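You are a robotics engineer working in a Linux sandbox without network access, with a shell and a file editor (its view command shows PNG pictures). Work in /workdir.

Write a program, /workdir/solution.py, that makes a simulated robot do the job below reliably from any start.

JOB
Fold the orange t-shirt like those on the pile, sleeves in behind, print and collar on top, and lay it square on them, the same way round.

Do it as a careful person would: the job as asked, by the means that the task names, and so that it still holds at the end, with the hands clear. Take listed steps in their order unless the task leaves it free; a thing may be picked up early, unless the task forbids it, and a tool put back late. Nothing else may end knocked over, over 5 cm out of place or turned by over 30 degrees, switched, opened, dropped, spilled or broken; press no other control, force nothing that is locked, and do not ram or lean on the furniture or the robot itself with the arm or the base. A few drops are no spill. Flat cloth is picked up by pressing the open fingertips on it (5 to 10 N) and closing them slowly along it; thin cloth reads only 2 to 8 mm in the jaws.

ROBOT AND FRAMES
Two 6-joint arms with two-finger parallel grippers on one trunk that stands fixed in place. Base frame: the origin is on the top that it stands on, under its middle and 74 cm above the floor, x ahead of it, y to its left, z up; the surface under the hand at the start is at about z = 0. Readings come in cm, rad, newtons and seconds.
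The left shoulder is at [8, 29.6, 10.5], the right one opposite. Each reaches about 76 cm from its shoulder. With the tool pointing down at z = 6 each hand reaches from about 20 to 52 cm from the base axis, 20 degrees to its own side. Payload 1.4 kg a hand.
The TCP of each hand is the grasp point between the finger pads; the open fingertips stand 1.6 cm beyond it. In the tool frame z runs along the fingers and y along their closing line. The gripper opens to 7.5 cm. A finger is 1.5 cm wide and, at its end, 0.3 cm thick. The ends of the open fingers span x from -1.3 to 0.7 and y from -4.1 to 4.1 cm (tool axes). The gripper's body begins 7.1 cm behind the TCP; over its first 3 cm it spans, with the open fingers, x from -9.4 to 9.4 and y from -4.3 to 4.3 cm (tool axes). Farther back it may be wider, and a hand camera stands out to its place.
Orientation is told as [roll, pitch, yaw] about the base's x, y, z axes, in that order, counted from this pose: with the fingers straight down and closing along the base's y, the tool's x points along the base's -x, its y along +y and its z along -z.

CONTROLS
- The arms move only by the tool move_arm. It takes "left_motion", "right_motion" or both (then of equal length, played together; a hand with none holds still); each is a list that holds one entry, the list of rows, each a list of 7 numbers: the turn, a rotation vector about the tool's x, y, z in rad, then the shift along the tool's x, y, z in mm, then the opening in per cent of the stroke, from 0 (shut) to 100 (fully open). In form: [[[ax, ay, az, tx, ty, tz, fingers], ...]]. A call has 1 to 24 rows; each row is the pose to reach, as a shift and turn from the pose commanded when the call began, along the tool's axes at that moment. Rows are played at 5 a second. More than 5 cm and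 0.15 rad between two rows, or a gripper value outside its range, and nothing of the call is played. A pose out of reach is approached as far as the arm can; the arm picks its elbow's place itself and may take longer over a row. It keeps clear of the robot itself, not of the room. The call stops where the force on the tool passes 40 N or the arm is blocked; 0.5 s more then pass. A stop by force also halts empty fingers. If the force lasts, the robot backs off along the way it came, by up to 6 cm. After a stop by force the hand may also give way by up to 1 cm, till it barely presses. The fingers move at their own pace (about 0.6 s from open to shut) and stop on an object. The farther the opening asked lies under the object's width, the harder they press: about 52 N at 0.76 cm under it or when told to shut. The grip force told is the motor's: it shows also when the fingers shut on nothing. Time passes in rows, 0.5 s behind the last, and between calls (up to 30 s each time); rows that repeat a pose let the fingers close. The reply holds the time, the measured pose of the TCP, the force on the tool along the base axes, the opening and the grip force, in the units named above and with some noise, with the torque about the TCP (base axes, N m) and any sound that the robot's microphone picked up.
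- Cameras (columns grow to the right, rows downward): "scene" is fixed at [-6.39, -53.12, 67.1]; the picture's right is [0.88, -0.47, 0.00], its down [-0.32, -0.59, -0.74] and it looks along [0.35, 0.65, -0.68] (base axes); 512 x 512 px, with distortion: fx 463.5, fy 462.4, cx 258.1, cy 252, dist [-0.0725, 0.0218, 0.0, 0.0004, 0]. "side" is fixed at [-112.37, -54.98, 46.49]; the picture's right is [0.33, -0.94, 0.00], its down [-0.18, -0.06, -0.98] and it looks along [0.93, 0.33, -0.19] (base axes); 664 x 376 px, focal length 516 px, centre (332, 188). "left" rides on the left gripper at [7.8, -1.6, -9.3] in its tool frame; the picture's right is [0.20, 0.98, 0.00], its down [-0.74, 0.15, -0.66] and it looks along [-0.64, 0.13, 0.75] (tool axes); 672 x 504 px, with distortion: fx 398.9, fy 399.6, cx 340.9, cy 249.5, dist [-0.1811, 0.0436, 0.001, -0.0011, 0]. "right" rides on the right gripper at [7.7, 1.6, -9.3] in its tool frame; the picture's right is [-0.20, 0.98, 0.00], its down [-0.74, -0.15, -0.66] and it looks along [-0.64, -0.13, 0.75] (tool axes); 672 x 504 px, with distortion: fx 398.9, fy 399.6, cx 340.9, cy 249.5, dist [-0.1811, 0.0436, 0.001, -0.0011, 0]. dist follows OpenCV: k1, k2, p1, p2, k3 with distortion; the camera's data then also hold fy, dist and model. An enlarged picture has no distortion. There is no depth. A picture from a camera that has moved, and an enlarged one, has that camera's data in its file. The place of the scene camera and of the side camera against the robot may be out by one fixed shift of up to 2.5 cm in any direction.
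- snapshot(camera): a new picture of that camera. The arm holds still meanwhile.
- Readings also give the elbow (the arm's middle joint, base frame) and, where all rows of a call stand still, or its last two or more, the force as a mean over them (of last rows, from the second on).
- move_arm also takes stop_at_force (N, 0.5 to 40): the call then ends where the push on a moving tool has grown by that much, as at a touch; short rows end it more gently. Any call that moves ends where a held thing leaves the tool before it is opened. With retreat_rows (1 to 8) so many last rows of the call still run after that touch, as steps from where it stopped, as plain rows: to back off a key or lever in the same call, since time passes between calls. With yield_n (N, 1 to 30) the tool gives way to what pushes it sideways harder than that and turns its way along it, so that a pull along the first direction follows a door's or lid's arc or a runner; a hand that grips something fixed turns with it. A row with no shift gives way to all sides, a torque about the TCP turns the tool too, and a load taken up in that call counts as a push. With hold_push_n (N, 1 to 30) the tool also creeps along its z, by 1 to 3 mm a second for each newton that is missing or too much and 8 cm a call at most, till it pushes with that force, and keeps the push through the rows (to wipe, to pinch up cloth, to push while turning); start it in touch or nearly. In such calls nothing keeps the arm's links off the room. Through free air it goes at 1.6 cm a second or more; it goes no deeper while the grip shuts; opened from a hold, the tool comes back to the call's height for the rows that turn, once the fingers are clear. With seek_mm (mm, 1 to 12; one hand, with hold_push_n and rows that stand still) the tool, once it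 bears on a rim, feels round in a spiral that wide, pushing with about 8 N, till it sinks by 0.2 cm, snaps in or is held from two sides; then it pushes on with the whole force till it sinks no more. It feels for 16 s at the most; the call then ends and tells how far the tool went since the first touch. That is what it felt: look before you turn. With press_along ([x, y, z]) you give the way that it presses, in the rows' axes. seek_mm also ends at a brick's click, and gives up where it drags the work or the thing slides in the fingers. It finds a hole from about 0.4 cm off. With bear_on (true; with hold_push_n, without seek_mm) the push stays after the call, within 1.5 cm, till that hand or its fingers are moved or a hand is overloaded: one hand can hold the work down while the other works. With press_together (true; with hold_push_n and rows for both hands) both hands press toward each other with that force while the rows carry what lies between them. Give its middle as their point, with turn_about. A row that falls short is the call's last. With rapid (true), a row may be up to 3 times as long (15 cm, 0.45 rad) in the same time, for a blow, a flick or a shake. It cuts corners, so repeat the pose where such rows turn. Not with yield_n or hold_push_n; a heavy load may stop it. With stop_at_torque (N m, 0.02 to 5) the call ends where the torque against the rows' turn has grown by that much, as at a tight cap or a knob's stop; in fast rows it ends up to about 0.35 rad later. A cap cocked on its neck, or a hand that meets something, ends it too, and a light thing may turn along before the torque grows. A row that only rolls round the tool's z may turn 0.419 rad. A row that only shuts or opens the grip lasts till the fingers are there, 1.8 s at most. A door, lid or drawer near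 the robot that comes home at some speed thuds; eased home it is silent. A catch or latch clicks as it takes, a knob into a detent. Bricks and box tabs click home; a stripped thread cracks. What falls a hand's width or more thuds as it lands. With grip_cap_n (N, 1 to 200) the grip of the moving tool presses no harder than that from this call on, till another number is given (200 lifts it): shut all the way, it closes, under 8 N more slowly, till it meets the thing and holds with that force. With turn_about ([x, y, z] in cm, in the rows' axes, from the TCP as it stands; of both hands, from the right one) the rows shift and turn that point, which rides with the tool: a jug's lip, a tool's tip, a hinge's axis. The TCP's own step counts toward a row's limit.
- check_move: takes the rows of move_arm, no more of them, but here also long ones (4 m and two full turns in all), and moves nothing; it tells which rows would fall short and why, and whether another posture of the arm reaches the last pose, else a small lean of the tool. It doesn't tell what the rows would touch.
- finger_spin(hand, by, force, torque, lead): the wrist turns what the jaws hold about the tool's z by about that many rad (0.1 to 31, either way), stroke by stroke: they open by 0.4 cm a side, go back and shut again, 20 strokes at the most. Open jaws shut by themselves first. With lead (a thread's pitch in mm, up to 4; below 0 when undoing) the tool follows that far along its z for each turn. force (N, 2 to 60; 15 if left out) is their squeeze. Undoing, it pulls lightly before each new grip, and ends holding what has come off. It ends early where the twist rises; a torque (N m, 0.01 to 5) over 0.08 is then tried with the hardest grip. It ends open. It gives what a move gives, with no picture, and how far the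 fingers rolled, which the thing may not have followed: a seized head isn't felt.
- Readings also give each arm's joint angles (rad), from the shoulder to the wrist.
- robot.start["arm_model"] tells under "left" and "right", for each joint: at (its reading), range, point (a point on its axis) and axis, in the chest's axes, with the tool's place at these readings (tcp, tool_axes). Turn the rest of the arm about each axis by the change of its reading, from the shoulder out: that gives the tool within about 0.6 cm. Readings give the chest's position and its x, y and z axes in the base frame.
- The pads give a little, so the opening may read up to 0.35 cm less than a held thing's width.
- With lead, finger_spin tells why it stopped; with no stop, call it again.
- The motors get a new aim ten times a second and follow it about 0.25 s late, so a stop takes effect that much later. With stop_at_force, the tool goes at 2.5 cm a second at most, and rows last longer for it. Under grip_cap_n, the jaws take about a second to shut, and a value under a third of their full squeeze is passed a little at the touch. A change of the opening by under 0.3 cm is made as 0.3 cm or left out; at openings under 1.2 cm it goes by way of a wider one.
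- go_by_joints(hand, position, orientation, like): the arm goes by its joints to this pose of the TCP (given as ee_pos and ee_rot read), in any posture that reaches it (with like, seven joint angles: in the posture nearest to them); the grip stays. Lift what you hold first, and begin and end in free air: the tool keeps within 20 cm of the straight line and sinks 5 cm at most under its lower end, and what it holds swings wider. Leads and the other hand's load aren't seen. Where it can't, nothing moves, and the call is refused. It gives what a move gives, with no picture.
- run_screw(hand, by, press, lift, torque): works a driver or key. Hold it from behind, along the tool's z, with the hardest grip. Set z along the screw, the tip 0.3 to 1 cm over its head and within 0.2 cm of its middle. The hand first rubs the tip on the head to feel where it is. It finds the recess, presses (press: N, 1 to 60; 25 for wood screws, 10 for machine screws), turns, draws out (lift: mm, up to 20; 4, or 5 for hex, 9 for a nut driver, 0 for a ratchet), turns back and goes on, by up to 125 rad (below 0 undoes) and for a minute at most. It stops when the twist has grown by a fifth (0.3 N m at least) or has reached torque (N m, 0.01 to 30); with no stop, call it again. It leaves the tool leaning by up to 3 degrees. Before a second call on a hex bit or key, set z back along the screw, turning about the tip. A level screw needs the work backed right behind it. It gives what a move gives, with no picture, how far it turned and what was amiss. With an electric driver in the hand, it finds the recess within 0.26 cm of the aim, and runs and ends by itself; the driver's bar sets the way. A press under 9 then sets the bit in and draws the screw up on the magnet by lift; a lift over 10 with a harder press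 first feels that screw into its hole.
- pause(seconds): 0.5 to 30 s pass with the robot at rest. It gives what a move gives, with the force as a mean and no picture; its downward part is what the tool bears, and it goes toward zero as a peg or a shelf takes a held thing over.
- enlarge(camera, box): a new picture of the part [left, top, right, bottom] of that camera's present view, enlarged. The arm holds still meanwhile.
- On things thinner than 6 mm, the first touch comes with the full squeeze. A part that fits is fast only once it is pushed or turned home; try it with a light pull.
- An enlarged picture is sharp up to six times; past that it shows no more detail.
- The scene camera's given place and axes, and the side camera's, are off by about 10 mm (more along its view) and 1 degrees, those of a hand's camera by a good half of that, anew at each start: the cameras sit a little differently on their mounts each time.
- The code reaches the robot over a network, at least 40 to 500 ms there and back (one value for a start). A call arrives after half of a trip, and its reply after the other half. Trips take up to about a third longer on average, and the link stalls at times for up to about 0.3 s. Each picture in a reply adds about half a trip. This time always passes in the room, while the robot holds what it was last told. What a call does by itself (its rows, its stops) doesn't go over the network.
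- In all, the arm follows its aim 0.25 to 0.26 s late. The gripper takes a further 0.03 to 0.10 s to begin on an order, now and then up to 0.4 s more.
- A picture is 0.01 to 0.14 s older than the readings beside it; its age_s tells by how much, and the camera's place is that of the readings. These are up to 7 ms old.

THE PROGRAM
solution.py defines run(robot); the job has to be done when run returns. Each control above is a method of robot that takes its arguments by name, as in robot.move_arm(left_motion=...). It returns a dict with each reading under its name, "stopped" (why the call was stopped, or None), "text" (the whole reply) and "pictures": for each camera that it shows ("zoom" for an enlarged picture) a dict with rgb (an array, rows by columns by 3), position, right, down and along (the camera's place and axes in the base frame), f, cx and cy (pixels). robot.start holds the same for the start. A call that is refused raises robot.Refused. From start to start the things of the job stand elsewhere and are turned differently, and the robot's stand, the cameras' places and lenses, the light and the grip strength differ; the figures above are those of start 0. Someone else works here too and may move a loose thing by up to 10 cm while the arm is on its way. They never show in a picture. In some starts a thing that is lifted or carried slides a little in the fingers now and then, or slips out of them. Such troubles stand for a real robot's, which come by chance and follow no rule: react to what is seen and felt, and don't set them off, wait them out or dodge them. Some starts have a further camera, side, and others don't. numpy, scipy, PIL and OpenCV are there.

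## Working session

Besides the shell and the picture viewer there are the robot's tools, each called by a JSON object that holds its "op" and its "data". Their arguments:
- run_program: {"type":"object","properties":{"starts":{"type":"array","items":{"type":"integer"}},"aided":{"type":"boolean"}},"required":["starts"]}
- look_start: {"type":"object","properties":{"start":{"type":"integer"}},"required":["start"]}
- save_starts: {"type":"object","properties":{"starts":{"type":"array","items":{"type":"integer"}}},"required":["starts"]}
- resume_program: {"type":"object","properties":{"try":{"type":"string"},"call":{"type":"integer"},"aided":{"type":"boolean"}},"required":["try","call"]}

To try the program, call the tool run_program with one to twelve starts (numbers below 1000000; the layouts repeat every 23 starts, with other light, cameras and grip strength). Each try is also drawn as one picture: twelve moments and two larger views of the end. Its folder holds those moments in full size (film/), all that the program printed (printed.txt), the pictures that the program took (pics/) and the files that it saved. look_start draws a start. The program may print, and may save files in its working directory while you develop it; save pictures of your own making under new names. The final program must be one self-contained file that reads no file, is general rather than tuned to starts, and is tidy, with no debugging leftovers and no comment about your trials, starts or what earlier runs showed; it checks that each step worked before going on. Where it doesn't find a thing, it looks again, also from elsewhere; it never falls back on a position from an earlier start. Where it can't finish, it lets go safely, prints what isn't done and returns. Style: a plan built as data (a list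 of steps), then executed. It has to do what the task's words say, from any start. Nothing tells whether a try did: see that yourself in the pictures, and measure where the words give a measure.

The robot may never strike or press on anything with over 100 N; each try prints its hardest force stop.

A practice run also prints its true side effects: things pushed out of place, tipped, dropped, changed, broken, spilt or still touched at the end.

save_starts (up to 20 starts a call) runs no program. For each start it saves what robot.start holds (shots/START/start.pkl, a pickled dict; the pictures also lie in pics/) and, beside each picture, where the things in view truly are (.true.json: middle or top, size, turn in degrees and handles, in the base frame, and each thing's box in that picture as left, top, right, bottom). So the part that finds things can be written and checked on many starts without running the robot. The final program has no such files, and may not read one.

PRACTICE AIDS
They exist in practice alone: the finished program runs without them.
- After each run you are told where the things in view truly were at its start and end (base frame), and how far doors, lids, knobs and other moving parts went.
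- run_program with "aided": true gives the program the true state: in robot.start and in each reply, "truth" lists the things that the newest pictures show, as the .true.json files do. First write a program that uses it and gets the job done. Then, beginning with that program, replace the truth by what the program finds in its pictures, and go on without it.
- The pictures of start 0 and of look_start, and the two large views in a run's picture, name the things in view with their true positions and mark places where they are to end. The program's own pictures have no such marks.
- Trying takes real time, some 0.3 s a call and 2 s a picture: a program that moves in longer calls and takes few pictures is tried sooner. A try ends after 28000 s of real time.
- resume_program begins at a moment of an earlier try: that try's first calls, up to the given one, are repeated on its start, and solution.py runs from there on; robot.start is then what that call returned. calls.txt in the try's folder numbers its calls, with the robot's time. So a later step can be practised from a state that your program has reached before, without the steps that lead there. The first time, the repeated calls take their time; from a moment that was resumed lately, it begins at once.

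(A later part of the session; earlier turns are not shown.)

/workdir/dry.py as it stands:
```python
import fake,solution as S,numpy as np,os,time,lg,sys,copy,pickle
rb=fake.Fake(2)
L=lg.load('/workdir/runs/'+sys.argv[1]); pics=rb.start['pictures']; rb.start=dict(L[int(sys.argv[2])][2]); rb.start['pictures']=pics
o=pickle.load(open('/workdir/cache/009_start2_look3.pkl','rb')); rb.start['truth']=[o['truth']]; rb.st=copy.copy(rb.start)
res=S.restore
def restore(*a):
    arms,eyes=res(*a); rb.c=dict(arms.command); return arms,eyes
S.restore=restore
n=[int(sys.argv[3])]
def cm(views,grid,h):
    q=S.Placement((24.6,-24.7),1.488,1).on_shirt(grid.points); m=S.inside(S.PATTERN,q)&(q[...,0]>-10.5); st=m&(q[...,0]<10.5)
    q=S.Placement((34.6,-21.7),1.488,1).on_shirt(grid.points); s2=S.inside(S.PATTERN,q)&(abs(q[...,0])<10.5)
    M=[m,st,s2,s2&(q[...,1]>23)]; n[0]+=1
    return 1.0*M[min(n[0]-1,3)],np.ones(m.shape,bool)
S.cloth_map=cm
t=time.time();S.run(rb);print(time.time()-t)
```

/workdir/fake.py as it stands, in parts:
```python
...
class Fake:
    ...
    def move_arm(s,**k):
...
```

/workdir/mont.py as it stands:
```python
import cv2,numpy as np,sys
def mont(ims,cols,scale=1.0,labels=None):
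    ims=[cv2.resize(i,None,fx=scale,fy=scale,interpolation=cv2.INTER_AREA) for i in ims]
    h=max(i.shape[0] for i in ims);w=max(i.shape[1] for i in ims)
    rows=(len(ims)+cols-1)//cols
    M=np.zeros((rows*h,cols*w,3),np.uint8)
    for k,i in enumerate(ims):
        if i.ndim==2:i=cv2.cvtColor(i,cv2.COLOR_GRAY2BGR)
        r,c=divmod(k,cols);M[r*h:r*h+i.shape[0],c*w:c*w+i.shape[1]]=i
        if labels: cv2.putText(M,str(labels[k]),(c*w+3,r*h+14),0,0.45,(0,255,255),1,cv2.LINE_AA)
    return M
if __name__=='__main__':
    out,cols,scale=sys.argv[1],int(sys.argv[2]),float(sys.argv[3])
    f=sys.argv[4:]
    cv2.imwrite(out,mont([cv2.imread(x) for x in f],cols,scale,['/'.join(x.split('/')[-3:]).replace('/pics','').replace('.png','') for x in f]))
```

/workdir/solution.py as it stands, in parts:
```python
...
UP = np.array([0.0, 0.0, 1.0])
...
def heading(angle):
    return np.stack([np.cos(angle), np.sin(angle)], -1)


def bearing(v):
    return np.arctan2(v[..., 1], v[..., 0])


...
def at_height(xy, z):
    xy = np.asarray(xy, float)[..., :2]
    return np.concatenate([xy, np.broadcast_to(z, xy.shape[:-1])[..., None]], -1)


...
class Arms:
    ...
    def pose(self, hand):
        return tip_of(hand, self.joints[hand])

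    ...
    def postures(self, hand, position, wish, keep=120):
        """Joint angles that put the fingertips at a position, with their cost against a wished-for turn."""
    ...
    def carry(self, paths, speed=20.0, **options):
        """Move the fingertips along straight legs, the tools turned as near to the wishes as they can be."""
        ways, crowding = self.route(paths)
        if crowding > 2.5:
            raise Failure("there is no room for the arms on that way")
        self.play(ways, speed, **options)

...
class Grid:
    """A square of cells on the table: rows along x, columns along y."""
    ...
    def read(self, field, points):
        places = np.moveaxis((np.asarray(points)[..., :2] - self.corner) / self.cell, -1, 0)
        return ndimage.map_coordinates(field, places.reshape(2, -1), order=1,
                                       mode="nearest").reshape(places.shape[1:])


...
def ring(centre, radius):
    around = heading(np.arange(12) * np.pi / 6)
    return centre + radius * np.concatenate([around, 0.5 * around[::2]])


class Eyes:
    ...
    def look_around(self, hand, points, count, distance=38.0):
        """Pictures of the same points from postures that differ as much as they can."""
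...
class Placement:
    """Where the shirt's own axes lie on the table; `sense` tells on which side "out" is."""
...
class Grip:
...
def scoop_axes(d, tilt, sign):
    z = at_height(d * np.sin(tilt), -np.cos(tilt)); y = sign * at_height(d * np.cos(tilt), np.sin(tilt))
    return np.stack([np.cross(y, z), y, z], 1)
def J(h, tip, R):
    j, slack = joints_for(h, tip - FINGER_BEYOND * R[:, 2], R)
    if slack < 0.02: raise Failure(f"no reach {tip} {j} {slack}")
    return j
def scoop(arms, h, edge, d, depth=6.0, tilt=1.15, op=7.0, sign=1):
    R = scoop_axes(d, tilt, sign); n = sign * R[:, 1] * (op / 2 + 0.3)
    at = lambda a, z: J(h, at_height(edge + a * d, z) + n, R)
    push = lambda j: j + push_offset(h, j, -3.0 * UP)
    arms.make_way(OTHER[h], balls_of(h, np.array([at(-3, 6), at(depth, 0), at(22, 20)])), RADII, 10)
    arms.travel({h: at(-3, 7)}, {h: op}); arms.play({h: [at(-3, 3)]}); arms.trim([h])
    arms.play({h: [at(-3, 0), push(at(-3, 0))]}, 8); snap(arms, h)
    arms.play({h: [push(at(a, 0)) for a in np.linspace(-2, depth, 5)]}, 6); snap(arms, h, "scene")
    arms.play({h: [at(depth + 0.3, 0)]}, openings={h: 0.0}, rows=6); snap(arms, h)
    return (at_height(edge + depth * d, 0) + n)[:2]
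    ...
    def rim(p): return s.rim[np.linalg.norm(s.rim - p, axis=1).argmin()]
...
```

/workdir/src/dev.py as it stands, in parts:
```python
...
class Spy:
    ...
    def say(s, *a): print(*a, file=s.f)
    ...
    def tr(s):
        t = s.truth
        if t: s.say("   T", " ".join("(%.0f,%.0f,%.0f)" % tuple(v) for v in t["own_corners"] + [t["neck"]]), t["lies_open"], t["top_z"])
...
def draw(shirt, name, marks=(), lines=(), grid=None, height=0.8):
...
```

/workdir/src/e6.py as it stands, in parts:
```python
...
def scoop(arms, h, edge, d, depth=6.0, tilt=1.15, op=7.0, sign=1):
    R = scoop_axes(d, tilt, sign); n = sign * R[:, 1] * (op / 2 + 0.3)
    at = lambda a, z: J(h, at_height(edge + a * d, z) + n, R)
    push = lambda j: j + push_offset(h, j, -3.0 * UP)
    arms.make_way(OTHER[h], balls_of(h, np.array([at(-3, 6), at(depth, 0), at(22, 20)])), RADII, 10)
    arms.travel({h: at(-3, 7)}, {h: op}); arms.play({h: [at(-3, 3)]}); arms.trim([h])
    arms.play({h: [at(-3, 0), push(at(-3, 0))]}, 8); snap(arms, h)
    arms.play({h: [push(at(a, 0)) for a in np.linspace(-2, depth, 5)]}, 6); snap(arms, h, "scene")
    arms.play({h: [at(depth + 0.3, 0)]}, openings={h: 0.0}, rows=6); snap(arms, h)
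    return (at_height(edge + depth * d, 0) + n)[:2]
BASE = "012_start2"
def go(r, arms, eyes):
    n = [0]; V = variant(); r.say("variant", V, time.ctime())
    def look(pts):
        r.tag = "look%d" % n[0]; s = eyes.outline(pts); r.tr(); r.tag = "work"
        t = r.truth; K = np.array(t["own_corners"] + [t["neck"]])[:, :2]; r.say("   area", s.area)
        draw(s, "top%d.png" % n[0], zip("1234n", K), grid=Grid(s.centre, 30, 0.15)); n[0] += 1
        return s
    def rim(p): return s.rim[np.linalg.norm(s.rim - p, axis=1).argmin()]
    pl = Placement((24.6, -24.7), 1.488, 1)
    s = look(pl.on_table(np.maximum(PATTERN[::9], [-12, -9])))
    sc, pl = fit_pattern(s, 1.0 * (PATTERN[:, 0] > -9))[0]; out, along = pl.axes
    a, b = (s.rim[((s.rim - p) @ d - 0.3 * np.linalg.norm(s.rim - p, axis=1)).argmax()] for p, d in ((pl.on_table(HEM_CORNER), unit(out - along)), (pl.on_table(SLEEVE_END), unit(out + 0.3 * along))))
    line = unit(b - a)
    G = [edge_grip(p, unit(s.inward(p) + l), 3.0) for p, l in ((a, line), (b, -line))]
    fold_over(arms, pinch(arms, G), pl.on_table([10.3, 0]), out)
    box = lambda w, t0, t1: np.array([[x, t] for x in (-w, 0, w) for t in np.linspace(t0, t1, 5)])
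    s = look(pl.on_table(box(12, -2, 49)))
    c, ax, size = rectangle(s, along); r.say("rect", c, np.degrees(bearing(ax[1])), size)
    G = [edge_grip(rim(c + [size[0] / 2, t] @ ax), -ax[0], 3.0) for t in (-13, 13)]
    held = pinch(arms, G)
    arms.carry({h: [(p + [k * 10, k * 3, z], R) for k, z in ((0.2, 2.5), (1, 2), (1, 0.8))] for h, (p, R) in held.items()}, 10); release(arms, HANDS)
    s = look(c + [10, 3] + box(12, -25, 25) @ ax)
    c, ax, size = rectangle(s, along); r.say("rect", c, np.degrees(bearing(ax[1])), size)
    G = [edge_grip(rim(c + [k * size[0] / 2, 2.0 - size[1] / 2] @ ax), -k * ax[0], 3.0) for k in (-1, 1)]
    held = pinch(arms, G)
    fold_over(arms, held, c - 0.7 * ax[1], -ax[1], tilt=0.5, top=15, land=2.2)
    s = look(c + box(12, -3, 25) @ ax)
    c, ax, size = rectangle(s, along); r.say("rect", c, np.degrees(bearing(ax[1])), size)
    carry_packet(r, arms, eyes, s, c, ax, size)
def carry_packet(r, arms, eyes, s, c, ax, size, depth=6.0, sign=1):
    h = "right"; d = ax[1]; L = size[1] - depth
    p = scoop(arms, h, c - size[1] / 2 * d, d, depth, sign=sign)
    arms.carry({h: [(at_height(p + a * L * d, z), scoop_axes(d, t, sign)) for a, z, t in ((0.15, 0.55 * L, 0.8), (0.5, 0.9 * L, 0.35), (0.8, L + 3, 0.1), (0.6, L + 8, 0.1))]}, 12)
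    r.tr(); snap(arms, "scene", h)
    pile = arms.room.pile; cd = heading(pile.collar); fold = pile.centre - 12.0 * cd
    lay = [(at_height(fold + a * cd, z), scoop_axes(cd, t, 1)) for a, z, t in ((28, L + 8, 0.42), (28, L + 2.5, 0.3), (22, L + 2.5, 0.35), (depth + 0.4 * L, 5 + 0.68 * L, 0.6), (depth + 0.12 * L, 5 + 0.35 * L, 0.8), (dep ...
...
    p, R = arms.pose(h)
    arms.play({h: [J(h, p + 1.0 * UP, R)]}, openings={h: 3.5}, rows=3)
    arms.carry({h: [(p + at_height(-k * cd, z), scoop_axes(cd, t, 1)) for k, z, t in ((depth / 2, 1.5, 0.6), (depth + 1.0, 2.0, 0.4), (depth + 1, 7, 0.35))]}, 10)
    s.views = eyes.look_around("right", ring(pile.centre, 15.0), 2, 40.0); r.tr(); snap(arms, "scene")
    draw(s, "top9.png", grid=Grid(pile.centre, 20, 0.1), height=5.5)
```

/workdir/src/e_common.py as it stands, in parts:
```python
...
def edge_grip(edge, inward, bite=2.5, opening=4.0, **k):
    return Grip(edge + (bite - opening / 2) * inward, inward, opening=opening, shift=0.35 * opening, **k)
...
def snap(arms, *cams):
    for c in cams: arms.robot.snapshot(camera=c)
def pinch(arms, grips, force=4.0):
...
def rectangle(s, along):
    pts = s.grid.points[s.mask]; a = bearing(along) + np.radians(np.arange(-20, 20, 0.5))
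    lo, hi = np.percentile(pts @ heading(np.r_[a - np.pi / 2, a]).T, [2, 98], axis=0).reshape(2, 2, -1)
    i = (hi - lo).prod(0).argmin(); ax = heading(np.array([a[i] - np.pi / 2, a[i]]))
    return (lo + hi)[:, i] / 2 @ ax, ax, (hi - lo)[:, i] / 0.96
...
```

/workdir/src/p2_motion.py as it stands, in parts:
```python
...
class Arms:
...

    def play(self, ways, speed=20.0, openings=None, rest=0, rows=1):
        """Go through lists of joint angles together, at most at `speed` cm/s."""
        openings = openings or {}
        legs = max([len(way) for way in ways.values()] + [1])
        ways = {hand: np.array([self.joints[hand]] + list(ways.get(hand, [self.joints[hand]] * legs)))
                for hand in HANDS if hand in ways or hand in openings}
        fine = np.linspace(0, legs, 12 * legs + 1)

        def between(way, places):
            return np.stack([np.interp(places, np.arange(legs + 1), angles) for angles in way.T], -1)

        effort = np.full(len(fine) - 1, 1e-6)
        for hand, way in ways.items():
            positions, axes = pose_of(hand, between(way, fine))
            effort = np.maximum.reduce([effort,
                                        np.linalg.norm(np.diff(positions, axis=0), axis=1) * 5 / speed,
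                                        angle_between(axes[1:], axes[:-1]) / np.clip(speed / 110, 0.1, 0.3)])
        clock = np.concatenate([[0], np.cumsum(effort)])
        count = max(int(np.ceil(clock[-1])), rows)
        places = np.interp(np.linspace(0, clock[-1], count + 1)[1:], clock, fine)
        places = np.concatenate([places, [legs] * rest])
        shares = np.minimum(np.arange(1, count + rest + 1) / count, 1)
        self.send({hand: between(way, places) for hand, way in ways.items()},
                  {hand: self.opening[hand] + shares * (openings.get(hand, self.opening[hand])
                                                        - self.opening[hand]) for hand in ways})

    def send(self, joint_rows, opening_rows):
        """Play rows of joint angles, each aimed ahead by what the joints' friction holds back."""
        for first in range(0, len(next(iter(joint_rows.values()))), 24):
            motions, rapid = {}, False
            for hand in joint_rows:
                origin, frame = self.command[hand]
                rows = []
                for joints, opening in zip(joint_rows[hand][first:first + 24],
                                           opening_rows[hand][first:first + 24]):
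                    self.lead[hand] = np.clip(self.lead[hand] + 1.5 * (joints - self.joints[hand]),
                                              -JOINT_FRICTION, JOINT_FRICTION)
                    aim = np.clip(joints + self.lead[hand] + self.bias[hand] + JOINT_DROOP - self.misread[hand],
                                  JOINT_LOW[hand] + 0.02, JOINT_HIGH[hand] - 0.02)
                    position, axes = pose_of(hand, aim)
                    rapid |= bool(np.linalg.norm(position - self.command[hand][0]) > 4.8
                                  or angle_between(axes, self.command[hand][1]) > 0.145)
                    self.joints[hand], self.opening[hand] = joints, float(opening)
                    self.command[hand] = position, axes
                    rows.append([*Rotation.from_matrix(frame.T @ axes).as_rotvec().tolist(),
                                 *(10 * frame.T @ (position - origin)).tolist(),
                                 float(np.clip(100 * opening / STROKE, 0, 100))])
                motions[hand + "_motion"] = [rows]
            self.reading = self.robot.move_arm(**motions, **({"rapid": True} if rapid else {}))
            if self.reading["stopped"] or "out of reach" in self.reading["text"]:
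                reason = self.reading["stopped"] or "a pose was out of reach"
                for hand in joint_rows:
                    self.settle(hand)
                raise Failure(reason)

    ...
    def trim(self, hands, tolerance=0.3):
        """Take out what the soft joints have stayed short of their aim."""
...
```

View /workdir/v/a.png

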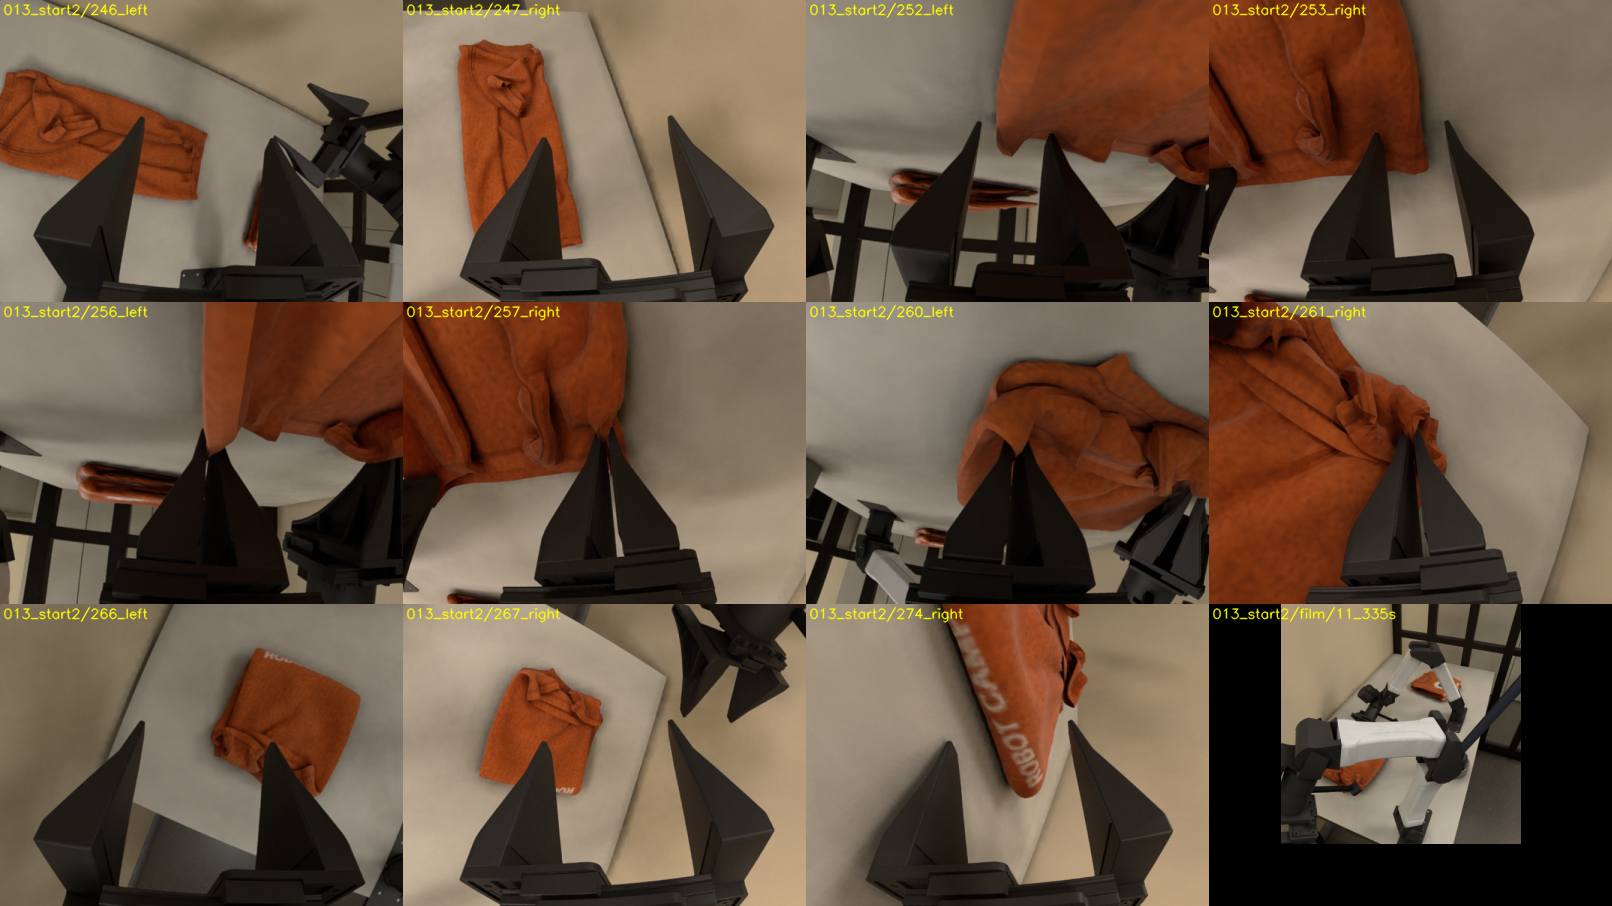

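```bash
cd /workdir
python3 - <<'E'
s=open('src/p2_motion.py').read()
s=s.replace("openings=None, rest=0, rows=1):","openings=None, rest=0, rows=1, **options):")
s=s.replace("- self.opening[hand]) for hand in ways})","- self.opening[hand]) for hand in ways}, **options)")
s=s.replace("def send(self, joint_rows, opening_rows):","def send(self, joint_rows, opening_rows, **options):")
s=s.replace("move_arm(**motions, **(","move_arm(**motions, **options, **(")
open('src/p2_motion.py','w').write(s)
s=open('src/e6.py').read()
a=s.index("    pl = Placement((24.6"); b=s.index("def carry_packet")
s=s[:a]+'''    s = look(ring(np.array([35, 15.]), 16))
    c, ax, size = rectangle(s, np.array([0, 1.])); r.say("rect", c, np.degrees(bearing(ax[1])), size)
    if V == 1: ax, size = np.array([-ax[1], ax[0]]), size[::-1]
    carry_packet(r, arms, eyes, s, c, ax, size, sign=-1 if V == 1 else 1)
'''+s[b:]
s=s.replace('BASE = "012_start2"','BASE = "013_start2"')
s=s.replace('''    arms.play({h: [at(-3, 0), push(at(-3, 0))]}, 8); snap(arms, h)
    arms.play({h: [push(at(a, 0)) for a in np.linspace(-2, depth, 5)]}, 6); snap(arms, h, "scene")
    arms.play({h: [at(depth + 0.3, 0)]}''','''    arms.play({h: [at(-3, 0.5), at(-1, 0.4)]}, 8); arms.trim([h], 0.1); snap(arms, h)
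    arms.play({h: [at(a, 0.4) for a in np.linspace(0, depth / 2, 3)]}, 6, stop_at_force=20); snap(arms, h)
    arms.play({h: [at(a, 0.4) for a in np.linspace(depth / 2, depth, 3)]}, 6, stop_at_force=20); snap(arms, h, "scene")
    arms.play({h: [at(depth + 0.3, 0)]}''')
open('src/e7.py','w').write(s)
E
cat src/p[1-9]*.py src/dev.py src/e_common.py src/e7.py > solution.py; cd /tmp/dry; for i in 0 1; do rm -f log.pkl; START=2 python3 /workdir/dry.py 013_start2 63 3; grep -v snap dev.txt | cut -c1-110 | tail -3; done; rm -rf /tmp/var/*; sed -n 226p /workdir/runs/013_start2/calls.txt
```

```text
failed
1.3015639781951904
                     ^^^^^^^^^^^^^^^^^^^^^^^^^^^^^^^^^^^^^^^^^^^^
solution.Failure: no reach [50.52771886 12.30619751 23.46850297] [ 1.03599078  1.08038975  0.2398      1.00975

2.478100061416626
#36 work move real=2 t=357.2 R21(24.9,-43.4,27.8) e(-0.5,-0.0,0.2) F(-2.6,-5.2,-5.8) w7.5 
#37 work paus real=2 t=357.2 
   T (29,-21,1) (53,-1,0) (44,32,1) (38,10,1) (35,26,0) 0.47 3.7
226 321.8 s pause
```

```bash
cd /workdir; sed -i 's/at(22, 20)\])), RADII, 10)/at(depth, 15)])), RADII, 14)/' src/e7.py; cat src/p[1-9]*.py src/dev.py src/e_common.py src/e7.py > solution.py; cd /tmp/dry; for i in 0 1; do rm -f log.pkl; START=2 python3 /workdir/dry.py 013_start2 63 3; grep -v snap dev.txt | cut -c1-110 | tail -3; done; rm -rf /tmp/var/*
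```

```text
2.031752586364746
#35 work move real=2 t=355.7 R21(24.7,-43.4,26.9) e(-0.7,-0.0,-0.7) F(-2.6,-5.2,-5.8) w7.5 
#36 work paus real=2 t=355.7 
   T (29,-21,1) (53,-1,0) (44,32,1) (38,10,1) (35,26,0) 0.47 3.7
2.011064052581787
#37 work move real=2 t=357.9 R21(25.1,-43.6,28.8) e(-0.3,-0.2,1.2) F(-2.6,-5.2,-5.8) w7.5 
#38 work paus real=2 t=357.9 
   T (29,-21,1) (53,-1,0) (44,32,1) (38,10,1) (35,26,0) 0.47 3.7
```

{"op": "resume_program", "data": {"try": "013_start2", "call": 226, "aided": true}}

```text
start 2: the program ran to its end; ended at 375 s after 39 calls; force stops 0; side effects: none; picture: runs/014_start2/film.png
truly, at the start (base frame, cm): orange t-shirt middle [19.9, -1.0, 2.6], its own corners (two of the hem, then the upper outer ends) [[15.3, 0.6, 0.2], [20.7, -2.3, 2.7], [10.2, 7.0, 0.2], [17.8, -9.5, 0.1]], the middle of its top edge [27.0, 9.5, 0.3], 20% lying open; folded orange t-shirt middle [23.3, -51.9, 3.1], turned -107.0 degrees; folded orange t-shirt middle [23.2, -51.6, 1.0], turned -109.0 degrees
truly, at the end (base frame, cm): orange t-shirt middle [25.8, -53.3, 5.5], its own corners (two of the hem, then the upper outer ends) [[36.5, -58.8, 0.2], [39.6, -49.5, 0.9], [27.4, -58.4, 4.8], [26.2, -50.3, 7.7]], the middle of its top edge [34.6, -57.2, 3.5], 23% lying open; folded orange t-shirt middle [21.3, -50.9, 3.1], turned -111.0 degrees; folded orange t-shirt middle [22.3, -51.1, 1.0], turned -111.0 degrees
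```

```bash
cd /workdir; grep -v snap runs/014_start2/dev.txt | cut -c1-150 | tail -32; python3 mont.py v/a.png 5 0.5 $(ls runs/014_start2/pics/*.png | tail -n +3) runs/014_start2/top9.png
```

```text
variant 0 Thu Dec 24 06:11:45 2026
#1 look0 move real=2 t=323.8 L4(31.5,21.9,36.2) e(0.4,0.2,0.7) F(-1.5,0.6,4.1) w7.51 R4(21.3,4.9,43.7) e(0.0,0.5,1.3) F(-0.7,2.3,5.6) w7.51 
#2 look0 paus real=3 t=325.1 
   T (39,20,4) (35,22,3) (42,16,1) (35,15,2) (40,24,0) 0.23 5.1
   area 397.375
rect [35.15470583 14.93669908] 86.5 [19.82857849 20.35187765]
#5 work move real=8 t=328.6 R8(34.4,3.5,10.1) e(-0.0,0.1,-0.3) F(-0.6,-0.4,1.9) w7.1 
#6 work move real=9 t=329.7 R2(34.2,3.5,6.5) e(-0.2,0.2,0.1) F(0.7,0.5,2.6) w7.1 
#7 work move real=10 t=330.7 R1(34.6,3.5,6.8) e(0.2,0.2,0.3) F(3.1,2.6,0.7) w7.1 
#8 work move real=11 t=332.0 R3(34.6,5.5,4.1) e(0.0,0.2,0.2) F(-4.9,-2.6,2.1) w7.1 
#9 work move real=13 t=333.0 R1(35.0,5.6,4.2) e(0.4,0.3,0.4) F(-6.2,-2.7,1.7) w7.1 
#11 work move real=25 t=335.8 R4(35.2,9.2,4.3) e(0.3,-0.1,0.4) F(-5.8,-5.4,2.8) w7.1 
#13 work move real=41 t=338.1 R3(35.3,12.1,4.3) e(0.3,-0.2,0.4) F(-5.9,-4.9,2.7) w7.1 
#16 work move real=68 t=341.7 R6(35.6,12.6,4.0) e(0.6,-0.1,0.6) F(-5.1,-4.6,2.6) w0.55 
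#18 work move real=97 t=345.1 R11(36.2,21.2,20.3) e(0.7,0.3,-2.1) F(-0.9,0.6,-5.3) w0.55 
   T (39,28,0) (35,28,0) (42,20,9) (36,23,12) (39,22,1) 0.13 22.3
#21 work move real=137 t=351.4 R24(48.3,-49.0,21.3) e(0.5,-0.9,-0.6) F(3.8,-3.8,1.0) w0.52 
#22 work move real=147 t=353.1 R4(38.6,-58.0,22.0) e(0.1,-1.0,-0.4) F(5.6,-5.8,3.2) w0.52 
   T (42,-59,0) (42,-53,0) (35,-61,9) (41,-56,14) (38,-59,2) 0.11 24.4
#25 work move real=179 t=356.8 R11(23.0,-52.8,14.5) e(0.0,-0.7,-0.3) F(1.7,-5.9,2.1) w0.52 
#28 work move real=207 t=359.5 R6(18.0,-50.8,6.7) e(0.5,-0.4,0.9) F(2.1,-1.1,7.1) w0.52 
#31 work move real=228 t=361.7 R3(17.4,-50.7,6.5) e(-0.2,-0.3,-0.3) F(1.7,-0.7,-3.7) w3.51 
#32 work move real=241 t=363.7 R6(10.7,-48.8,12.7) e(-0.1,-0.6,-0.1) F(1.9,0.3,-3.8) w3.51 
#33 work move real=243 t=365.7 R6(14.3,-55.1,19.7) e(-0.3,0.1,-0.3) F(-0.3,-0.4,3.2) w7.51 
#34 work paus real=243 t=367.0 
#36 work move real=249 t=372.5 R21(25.8,-43.4,27.5) e(0.4,0.1,-0.1) F(3.1,0.3,3.7) w7.51 
#37 work paus real=250 t=373.8 
   T (36,-59,0) (40,-50,1) (27,-58,5) (26,-50,8) (35,-57,4) 0.23 8.9
```

View /workdir/v/a.png

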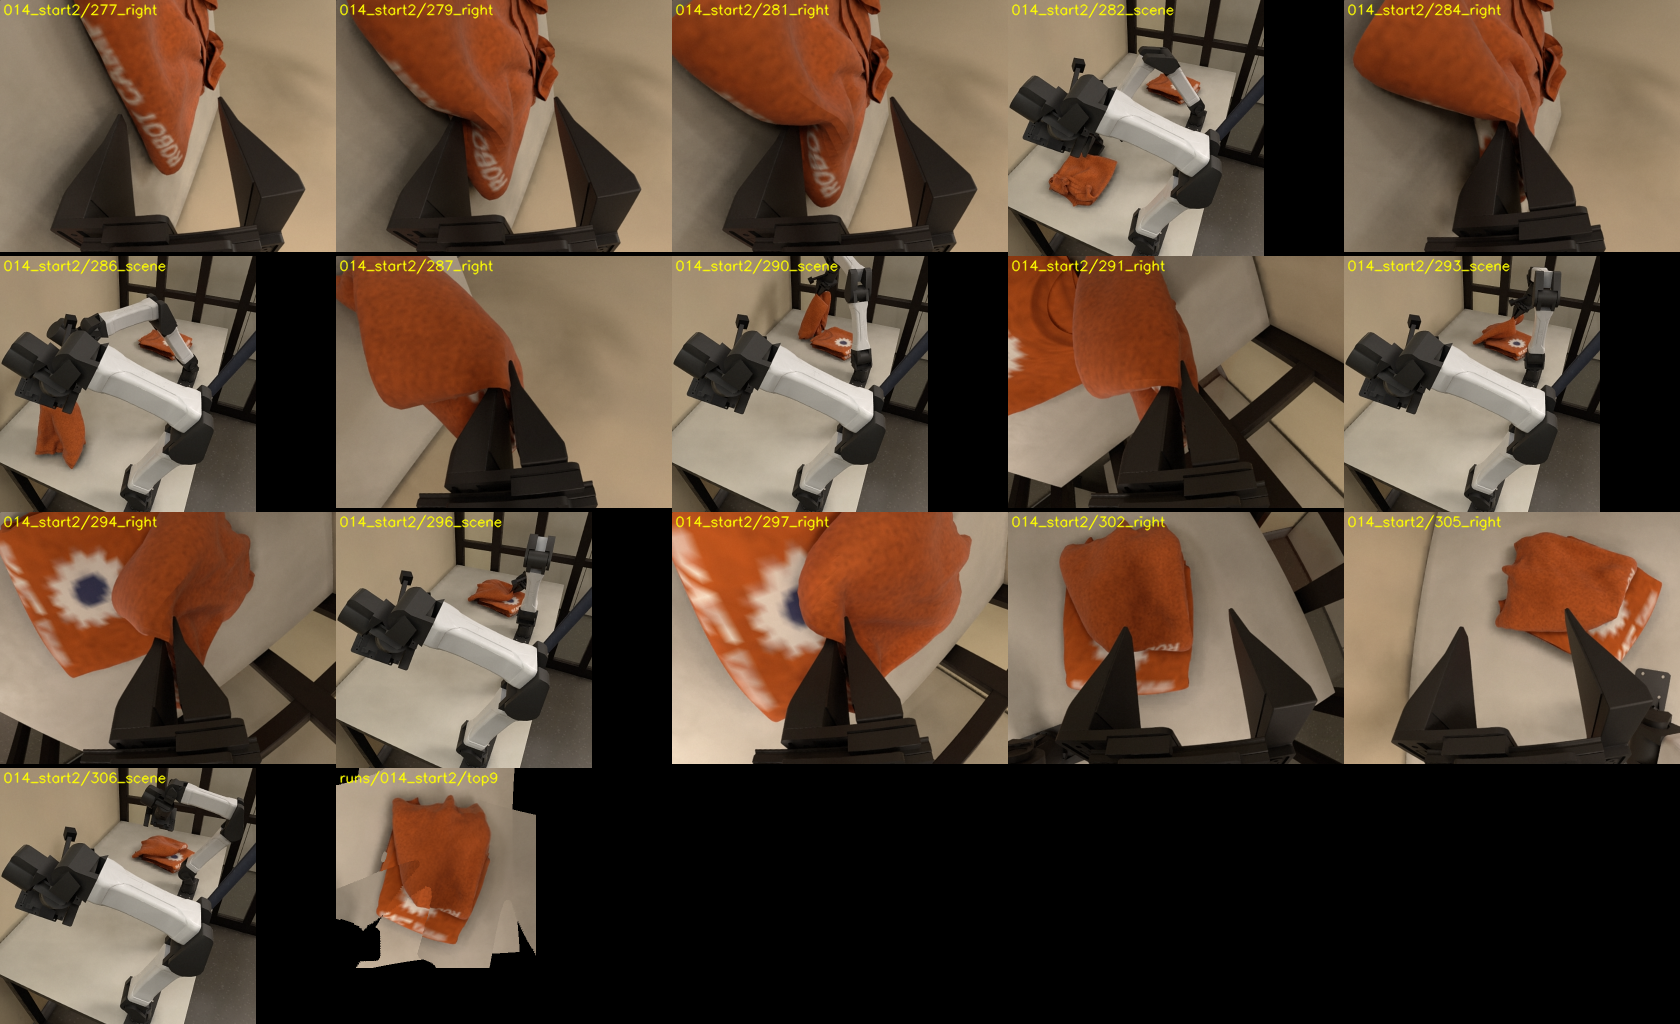

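```bash
cd /workdir; P=runs/014_start2/pics; python3 - <<'E'
import cv2,numpy as np
P='runs/014_start2/pics/'
def c(n,x0,y0,x1,y1): return cv2.resize(cv2.imread(P+n+'.png')[y0:y1,x0:x1],(480,480),interpolation=cv2.INTER_CUBIC)
a=[c('286_scene',20,230,200,410),c('290_scene',240,30,400,190),c('293_scene',240,60,400,220)]
b=[c('302_right',60,0,460,400),c('305_right',270,10,590,330),c('306_scene',250,110,380,240)]
cv2.imwrite('v/a.png',np.vstack([np.hstack(a),np.hstack(b)]))
E
```

```text
(no output)
```

View /workdir/v/a.png

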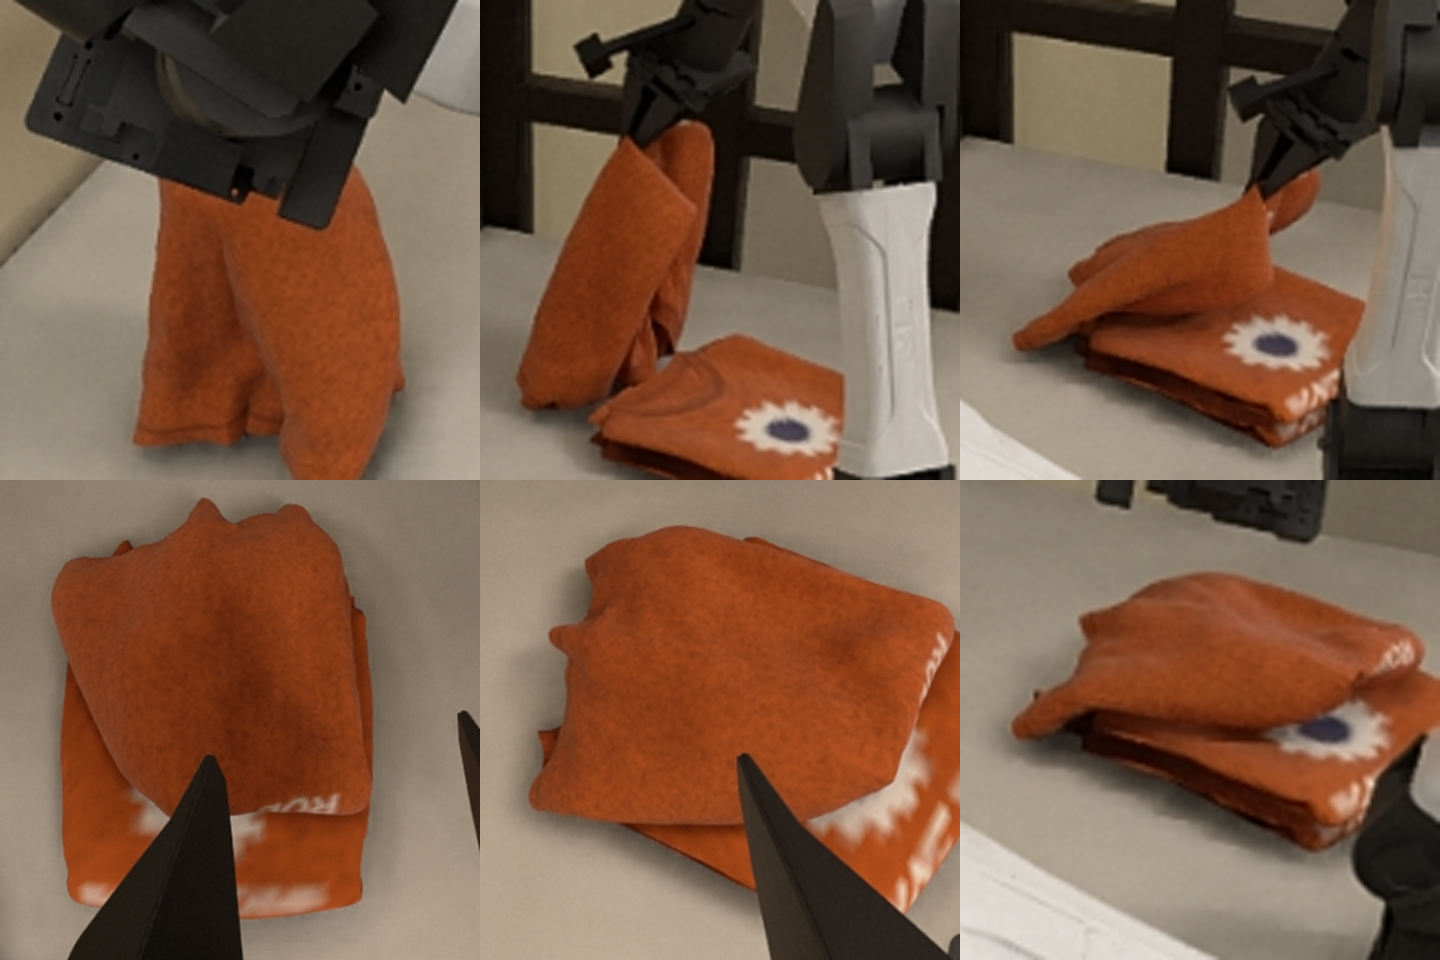

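```bash
cd /workdir
python3 - <<'E'
s=open('src/e7.py').read()
s=s[:s.index("    if V == 1: ax, size")]+'''    h = "right"; d = ax[1]; edge = rim(c - size[1] / 2 * d)
    if V == 0: p = scoop(arms, h, edge, d, 2.5, 0.95, 6.0)
    else:
        arms.share_out = lambda G: (0, {"right": G[0]})
        p = pinch(arms, [edge_grip(edge, d, 3.0, 4.5, slack=0.1)])[h][0][:2]
    p = edge + 2 * d
    arms.carry({h: [(at_height(p + a * d, z), scoop_axes(d, t, 1)) for a, z, t in ((2, 10, 0.6), (9, 19, 0.3), (16, 24, 0.1), (10, 31, 0.1))]}, 12)
    r.tr(); snap(arms, "scene", h)
    pile = arms.room.pile; cd = heading(pile.collar - 0.3); fold = pile.centre - 11.0 * cd
    lay = [(at_height(fold + a * cd, z), scoop_axes(cd, t, -1)) for a, z, t in ((25, 31, 0.5), (25, 26, 0.35), (19, 24.5, 0.3), (10, 18, 0.4), (4, 12, 0.6), (1.5, 6.5, 0.7))]
    arms.play({h: [arms.postures(h, *lay[0])[0][0]]}, 16); r.tr(); snap(arms, "scene", h)
    arms.carry({h: lay[1:4]}, 10); snap(arms, "scene", h)
    arms.carry({h: lay[4:]}, 10); snap(arms, "scene", h)
    p, R = arms.pose(h)
    arms.play({h: [J(h, p + 0.5 * UP, R)]}, openings={h: 3.5}, rows=3)
    arms.carry({h: [(p + at_height(-k * cd, z), R) for k, z in ((3, 2), (4, 7))]}, 10)
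    s.views = eyes.look_around("right", ring(pile.centre, 15.0), 2, 40.0); r.tr(); snap(arms, "scene")
    draw(s, "top9.png", grid=Grid(pile.centre, 20, 0.1), height=5.5)
'''
s=s.replace('''    arms.play({h: [at(-3, 0.5), at(-1, 0.4)]}, 8); arms.trim([h], 0.1); snap(arms, h)
    arms.play({h: [at(a, 0.4) for a in np.linspace(0, depth / 2, 3)]}, 6, stop_at_force=20); snap(arms, h)
    arms.play({h: [at(a, 0.4) for a in np.linspace(depth / 2, depth, 3)]}, 6, stop_at_force=20); snap(arms, h, "scene")
    arms.play({h: [at(depth + 0.3, 0)]}''','''    arms.play({h: [at(-3, 0.3), at(-1, 0.1)] + [at(a, 0.0) for a in np.linspace(0, depth, 3)]}, 6); snap(arms, h)
    arms.play({h: [at(depth - 0.5, -1.0)]}''')
open('src/e7.py','w').write(s)
E
rm -rf /tmp/var/*;cat src/p[1-9]*.py src/dev.py src/e_common.py src/e7.py > solution.py; cd /tmp/dry; for i in 0 1; do rm -f log.pkl; START=2 python3 /workdir/dry.py 013_start2 63 3; grep -v snap dev.txt | cut -c1-110 | tail -3; done; rm -rf /tmp/var/*
```

```text
2.074993133544922
#30 work move real=2 t=354.1 R19(27.2,-51.8,32.1) e(0.2,-0.1,1.2) F(-2.6,-5.2,-5.8) w7.5 
#31 work paus real=2 t=354.1 
   T (29,-21,1) (53,-1,0) (44,32,1) (38,10,1) (35,26,0) 0.47 3.7
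2.1113061904907227
#32 work move real=2 t=355.9 R19(27.5,-51.7,32.0) e(0.6,-0.0,1.2) F(-2.6,-5.2,-5.8) w7.5 
#33 work paus real=2 t=355.9 
   T (29,-21,1) (53,-1,0) (44,32,1) (38,10,1) (35,26,0) 0.47 3.7
```

{"op": "resume_program", "data": {"try": "013_start2", "call": 226, "aided": true}}

```text
start 2: the program ran to its end; ended at 335 s after 9 calls; force stops 1, the hardest at 40 N; side effects: none; picture: runs/015_start2/film.png
truly, at the start (base frame, cm): orange t-shirt middle [19.9, -1.0, 2.6], its own corners (two of the hem, then the upper outer ends) [[15.3, 0.6, 0.2], [20.7, -2.3, 2.7], [10.2, 7.0, 0.2], [17.8, -9.5, 0.1]], the middle of its top edge [27.0, 9.5, 0.3], 20% lying open; folded orange t-shirt middle [23.3, -51.9, 3.1], turned -107.0 degrees; folded orange t-shirt middle [23.2, -51.6, 1.0], turned -109.0 degrees
truly, at the end (base frame, cm): orange t-shirt middle [36.7, 13.9, 1.4], its own corners (two of the hem, then the upper outer ends) [[38.8, 19.5, 4.3], [34.9, 21.9, 3.3], [41.7, 15.7, 0.7], [35.0, 14.9, 1.9]], the middle of its top edge [39.6, 23.6, 0.2], 23% lying open
failed
```

{"op": "resume_program", "data": {"try": "013_start2", "call": 226, "aided": true}}

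```text
start 2: the program ran to its end; ended at 372 s after 35 calls; force stops 0; side effects: none; picture: runs/016_start2/film.png
truly, at the start (base frame, cm): orange t-shirt middle [19.9, -1.0, 2.6], its own corners (two of the hem, then the upper outer ends) [[15.3, 0.6, 0.2], [20.7, -2.3, 2.7], [10.2, 7.0, 0.2], [17.8, -9.5, 0.1]], the middle of its top edge [27.0, 9.5, 0.3], 20% lying open; folded orange t-shirt middle [23.3, -51.9, 3.1], turned -107.0 degrees; folded orange t-shirt middle [23.2, -51.6, 1.0], turned -109.0 degrees
truly, at the end (base frame, cm): orange t-shirt middle [23.8, -53.5, 6.3], its own corners (two of the hem, then the upper outer ends) [[31.9, -53.5, 4.3], [27.8, -61.2, 4.3], [31.4, -58.8, 7.3], [26.4, -54.3, 6.4]], the middle of its top edge [28.3, -61.9, 7.2], 21% lying open; folded orange t-shirt middle [23.3, -51.9, 3.1], turned -107.0 degrees; folded orange t-shirt middle [23.2, -51.6, 1.0], turned -109.0 degrees
```

```bash
cd /workdir; for n in 015 016; do grep -v snap runs/${n}_start2/dev.txt | cut -c1-120 | tail -n +9 | grep -v paus; done; python3 mont.py v/a.png 6 0.45 $(ls runs/015_start2/pics/*.png | tail -n 12) $(ls runs/016_start2/pics/*.png | tail -n 12)
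```

```text
#7 work move real=10 t=331.8 R1(34.5,3.9,5.9) e(0.1,0.2,0.2) F(-0.9,1.7,1.0) w5.88 
#8 work move real=12 t=333.6 R7(34.7,5.3,2.8) e(-0.1,-3.9,0.1) F(3.4,2.0,0.5) w5.88 stopped in row 6 (right hand): the f
#9 work go_b real=13 t=334.6 
Traceback (most recent call last):
  File "solution.py", line 1223, in run
    try: go(r, *restore(r, BASE, 0))
         ~~^^^^^^^^^^^^^^^^^^^^^^^^^
  File "solution.py", line 1253, in go
    if V == 0: p = scoop(arms, h, edge, d, 2.5, 0.95, 6.0)
                   ~~~~~^^^^^^^^^^^^^^^^^^^^^^^^^^^^^^^^^^
  File "solution.py", line 1238, in scoop
  File "solution.py", line 293, in play
    self.send({hand: between(way, places) for hand, way in ways.items()},
    ~~~~~~~~~^^^^^^^^^^^^^^^^^^^^^^^^^^^^^^^^^^^^^^^^^^^^^^^^^^^^^^^^^^^^
  File "solution.py", line 324, in send
    raise Failure(reason)
<run_path>.Failure: stopped in row 6 (right hand): the force on the tool passed its limit at 40 N (the readings are from

#7 work move real=11 t=332.1 R2(34.5,5.8,3.8) e(-0.1,0.3,-0.2) F(1.2,3.6,1.6) w4.51 
#8 work move real=15 t=333.1 R1(35.1,6.0,3.8) e(0.5,0.5,-0.2) F(-2.5,-2.5,-1.3) w4.51 
#9 work move real=26 t=334.6 R4(34.7,5.7,0.6) e(0.4,0.7,1.9) F(3.9,5.7,11.3) w4.48 
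#11 work move real=50 t=337.2 R7(34.9,6.9,0.5) e(0.6,0.6,2.5) F(-6.4,-11.4,4.2) w0.37 
#12 work move real=58 t=338.4 R2(35.3,7.7,2.7) e(0.7,0.6,0.7) F(-6.0,-8.2,-2.4) w0.37 
#14 work move real=90 t=342.8 R16(35.8,17.2,30.2) e(0.6,0.5,-0.8) F(0.3,0.9,-3.5) w0.33 
   T (42,20,7) (36,23,8) (39,16,17) (37,22,21) (38,19,11) 0.11 31.4
#17 work move real=127 t=349.3 R24(42.1,-53.9,29.0) e(0.4,-0.4,-1.0) F(6.2,-3.1,5.7) w0.33 
#18 work move real=134 t=350.6 R3(34.9,-60.6,30.1) e(0.2,-0.4,-0.9) F(2.5,-4.0,2.2) w0.33 
   T (33,-54,4) (29,-60,4) (36,-65,11) (34,-62,17) (33,-65,10) 0.11 31.1
#21 work move real=160 t=354.5 R11(23.0,-52.1,18.0) e(0.5,-0.5,-0.0) F(4.1,-2.9,3.4) w0.33 
#24 work move real=185 t=357.6 R8(16.2,-47.1,6.6) e(0.7,-0.3,0.1) F(1.6,-0.4,3.0) w0.33 
#27 work move real=203 t=359.7 R3(15.9,-46.8,6.7) e(0.5,-0.0,-0.3) F(-1.2,4.1,-4.6) w3.48 
#28 work move real=213 t=361.5 R5(12.8,-45.0,13.5) e(0.7,-0.5,0.0) F(1.7,1.5,-3.6) w3.48 
#29 work move real=214 t=363.4 R5(25.9,-42.6,27.0) e(0.5,0.8,-0.6) F(-1.7,-0.5,-4.6) w7.47 
#32 work move real=219 t=369.7 R19(27.0,-51.9,30.6) e(0.1,-0.2,-0.2) F(0.0,3.4,-4.9) w7.47 
   T (32,-54,4) (28,-61,4) (31,-59,7) (26,-54,6) (28,-62,7) 0.21 9.3
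```

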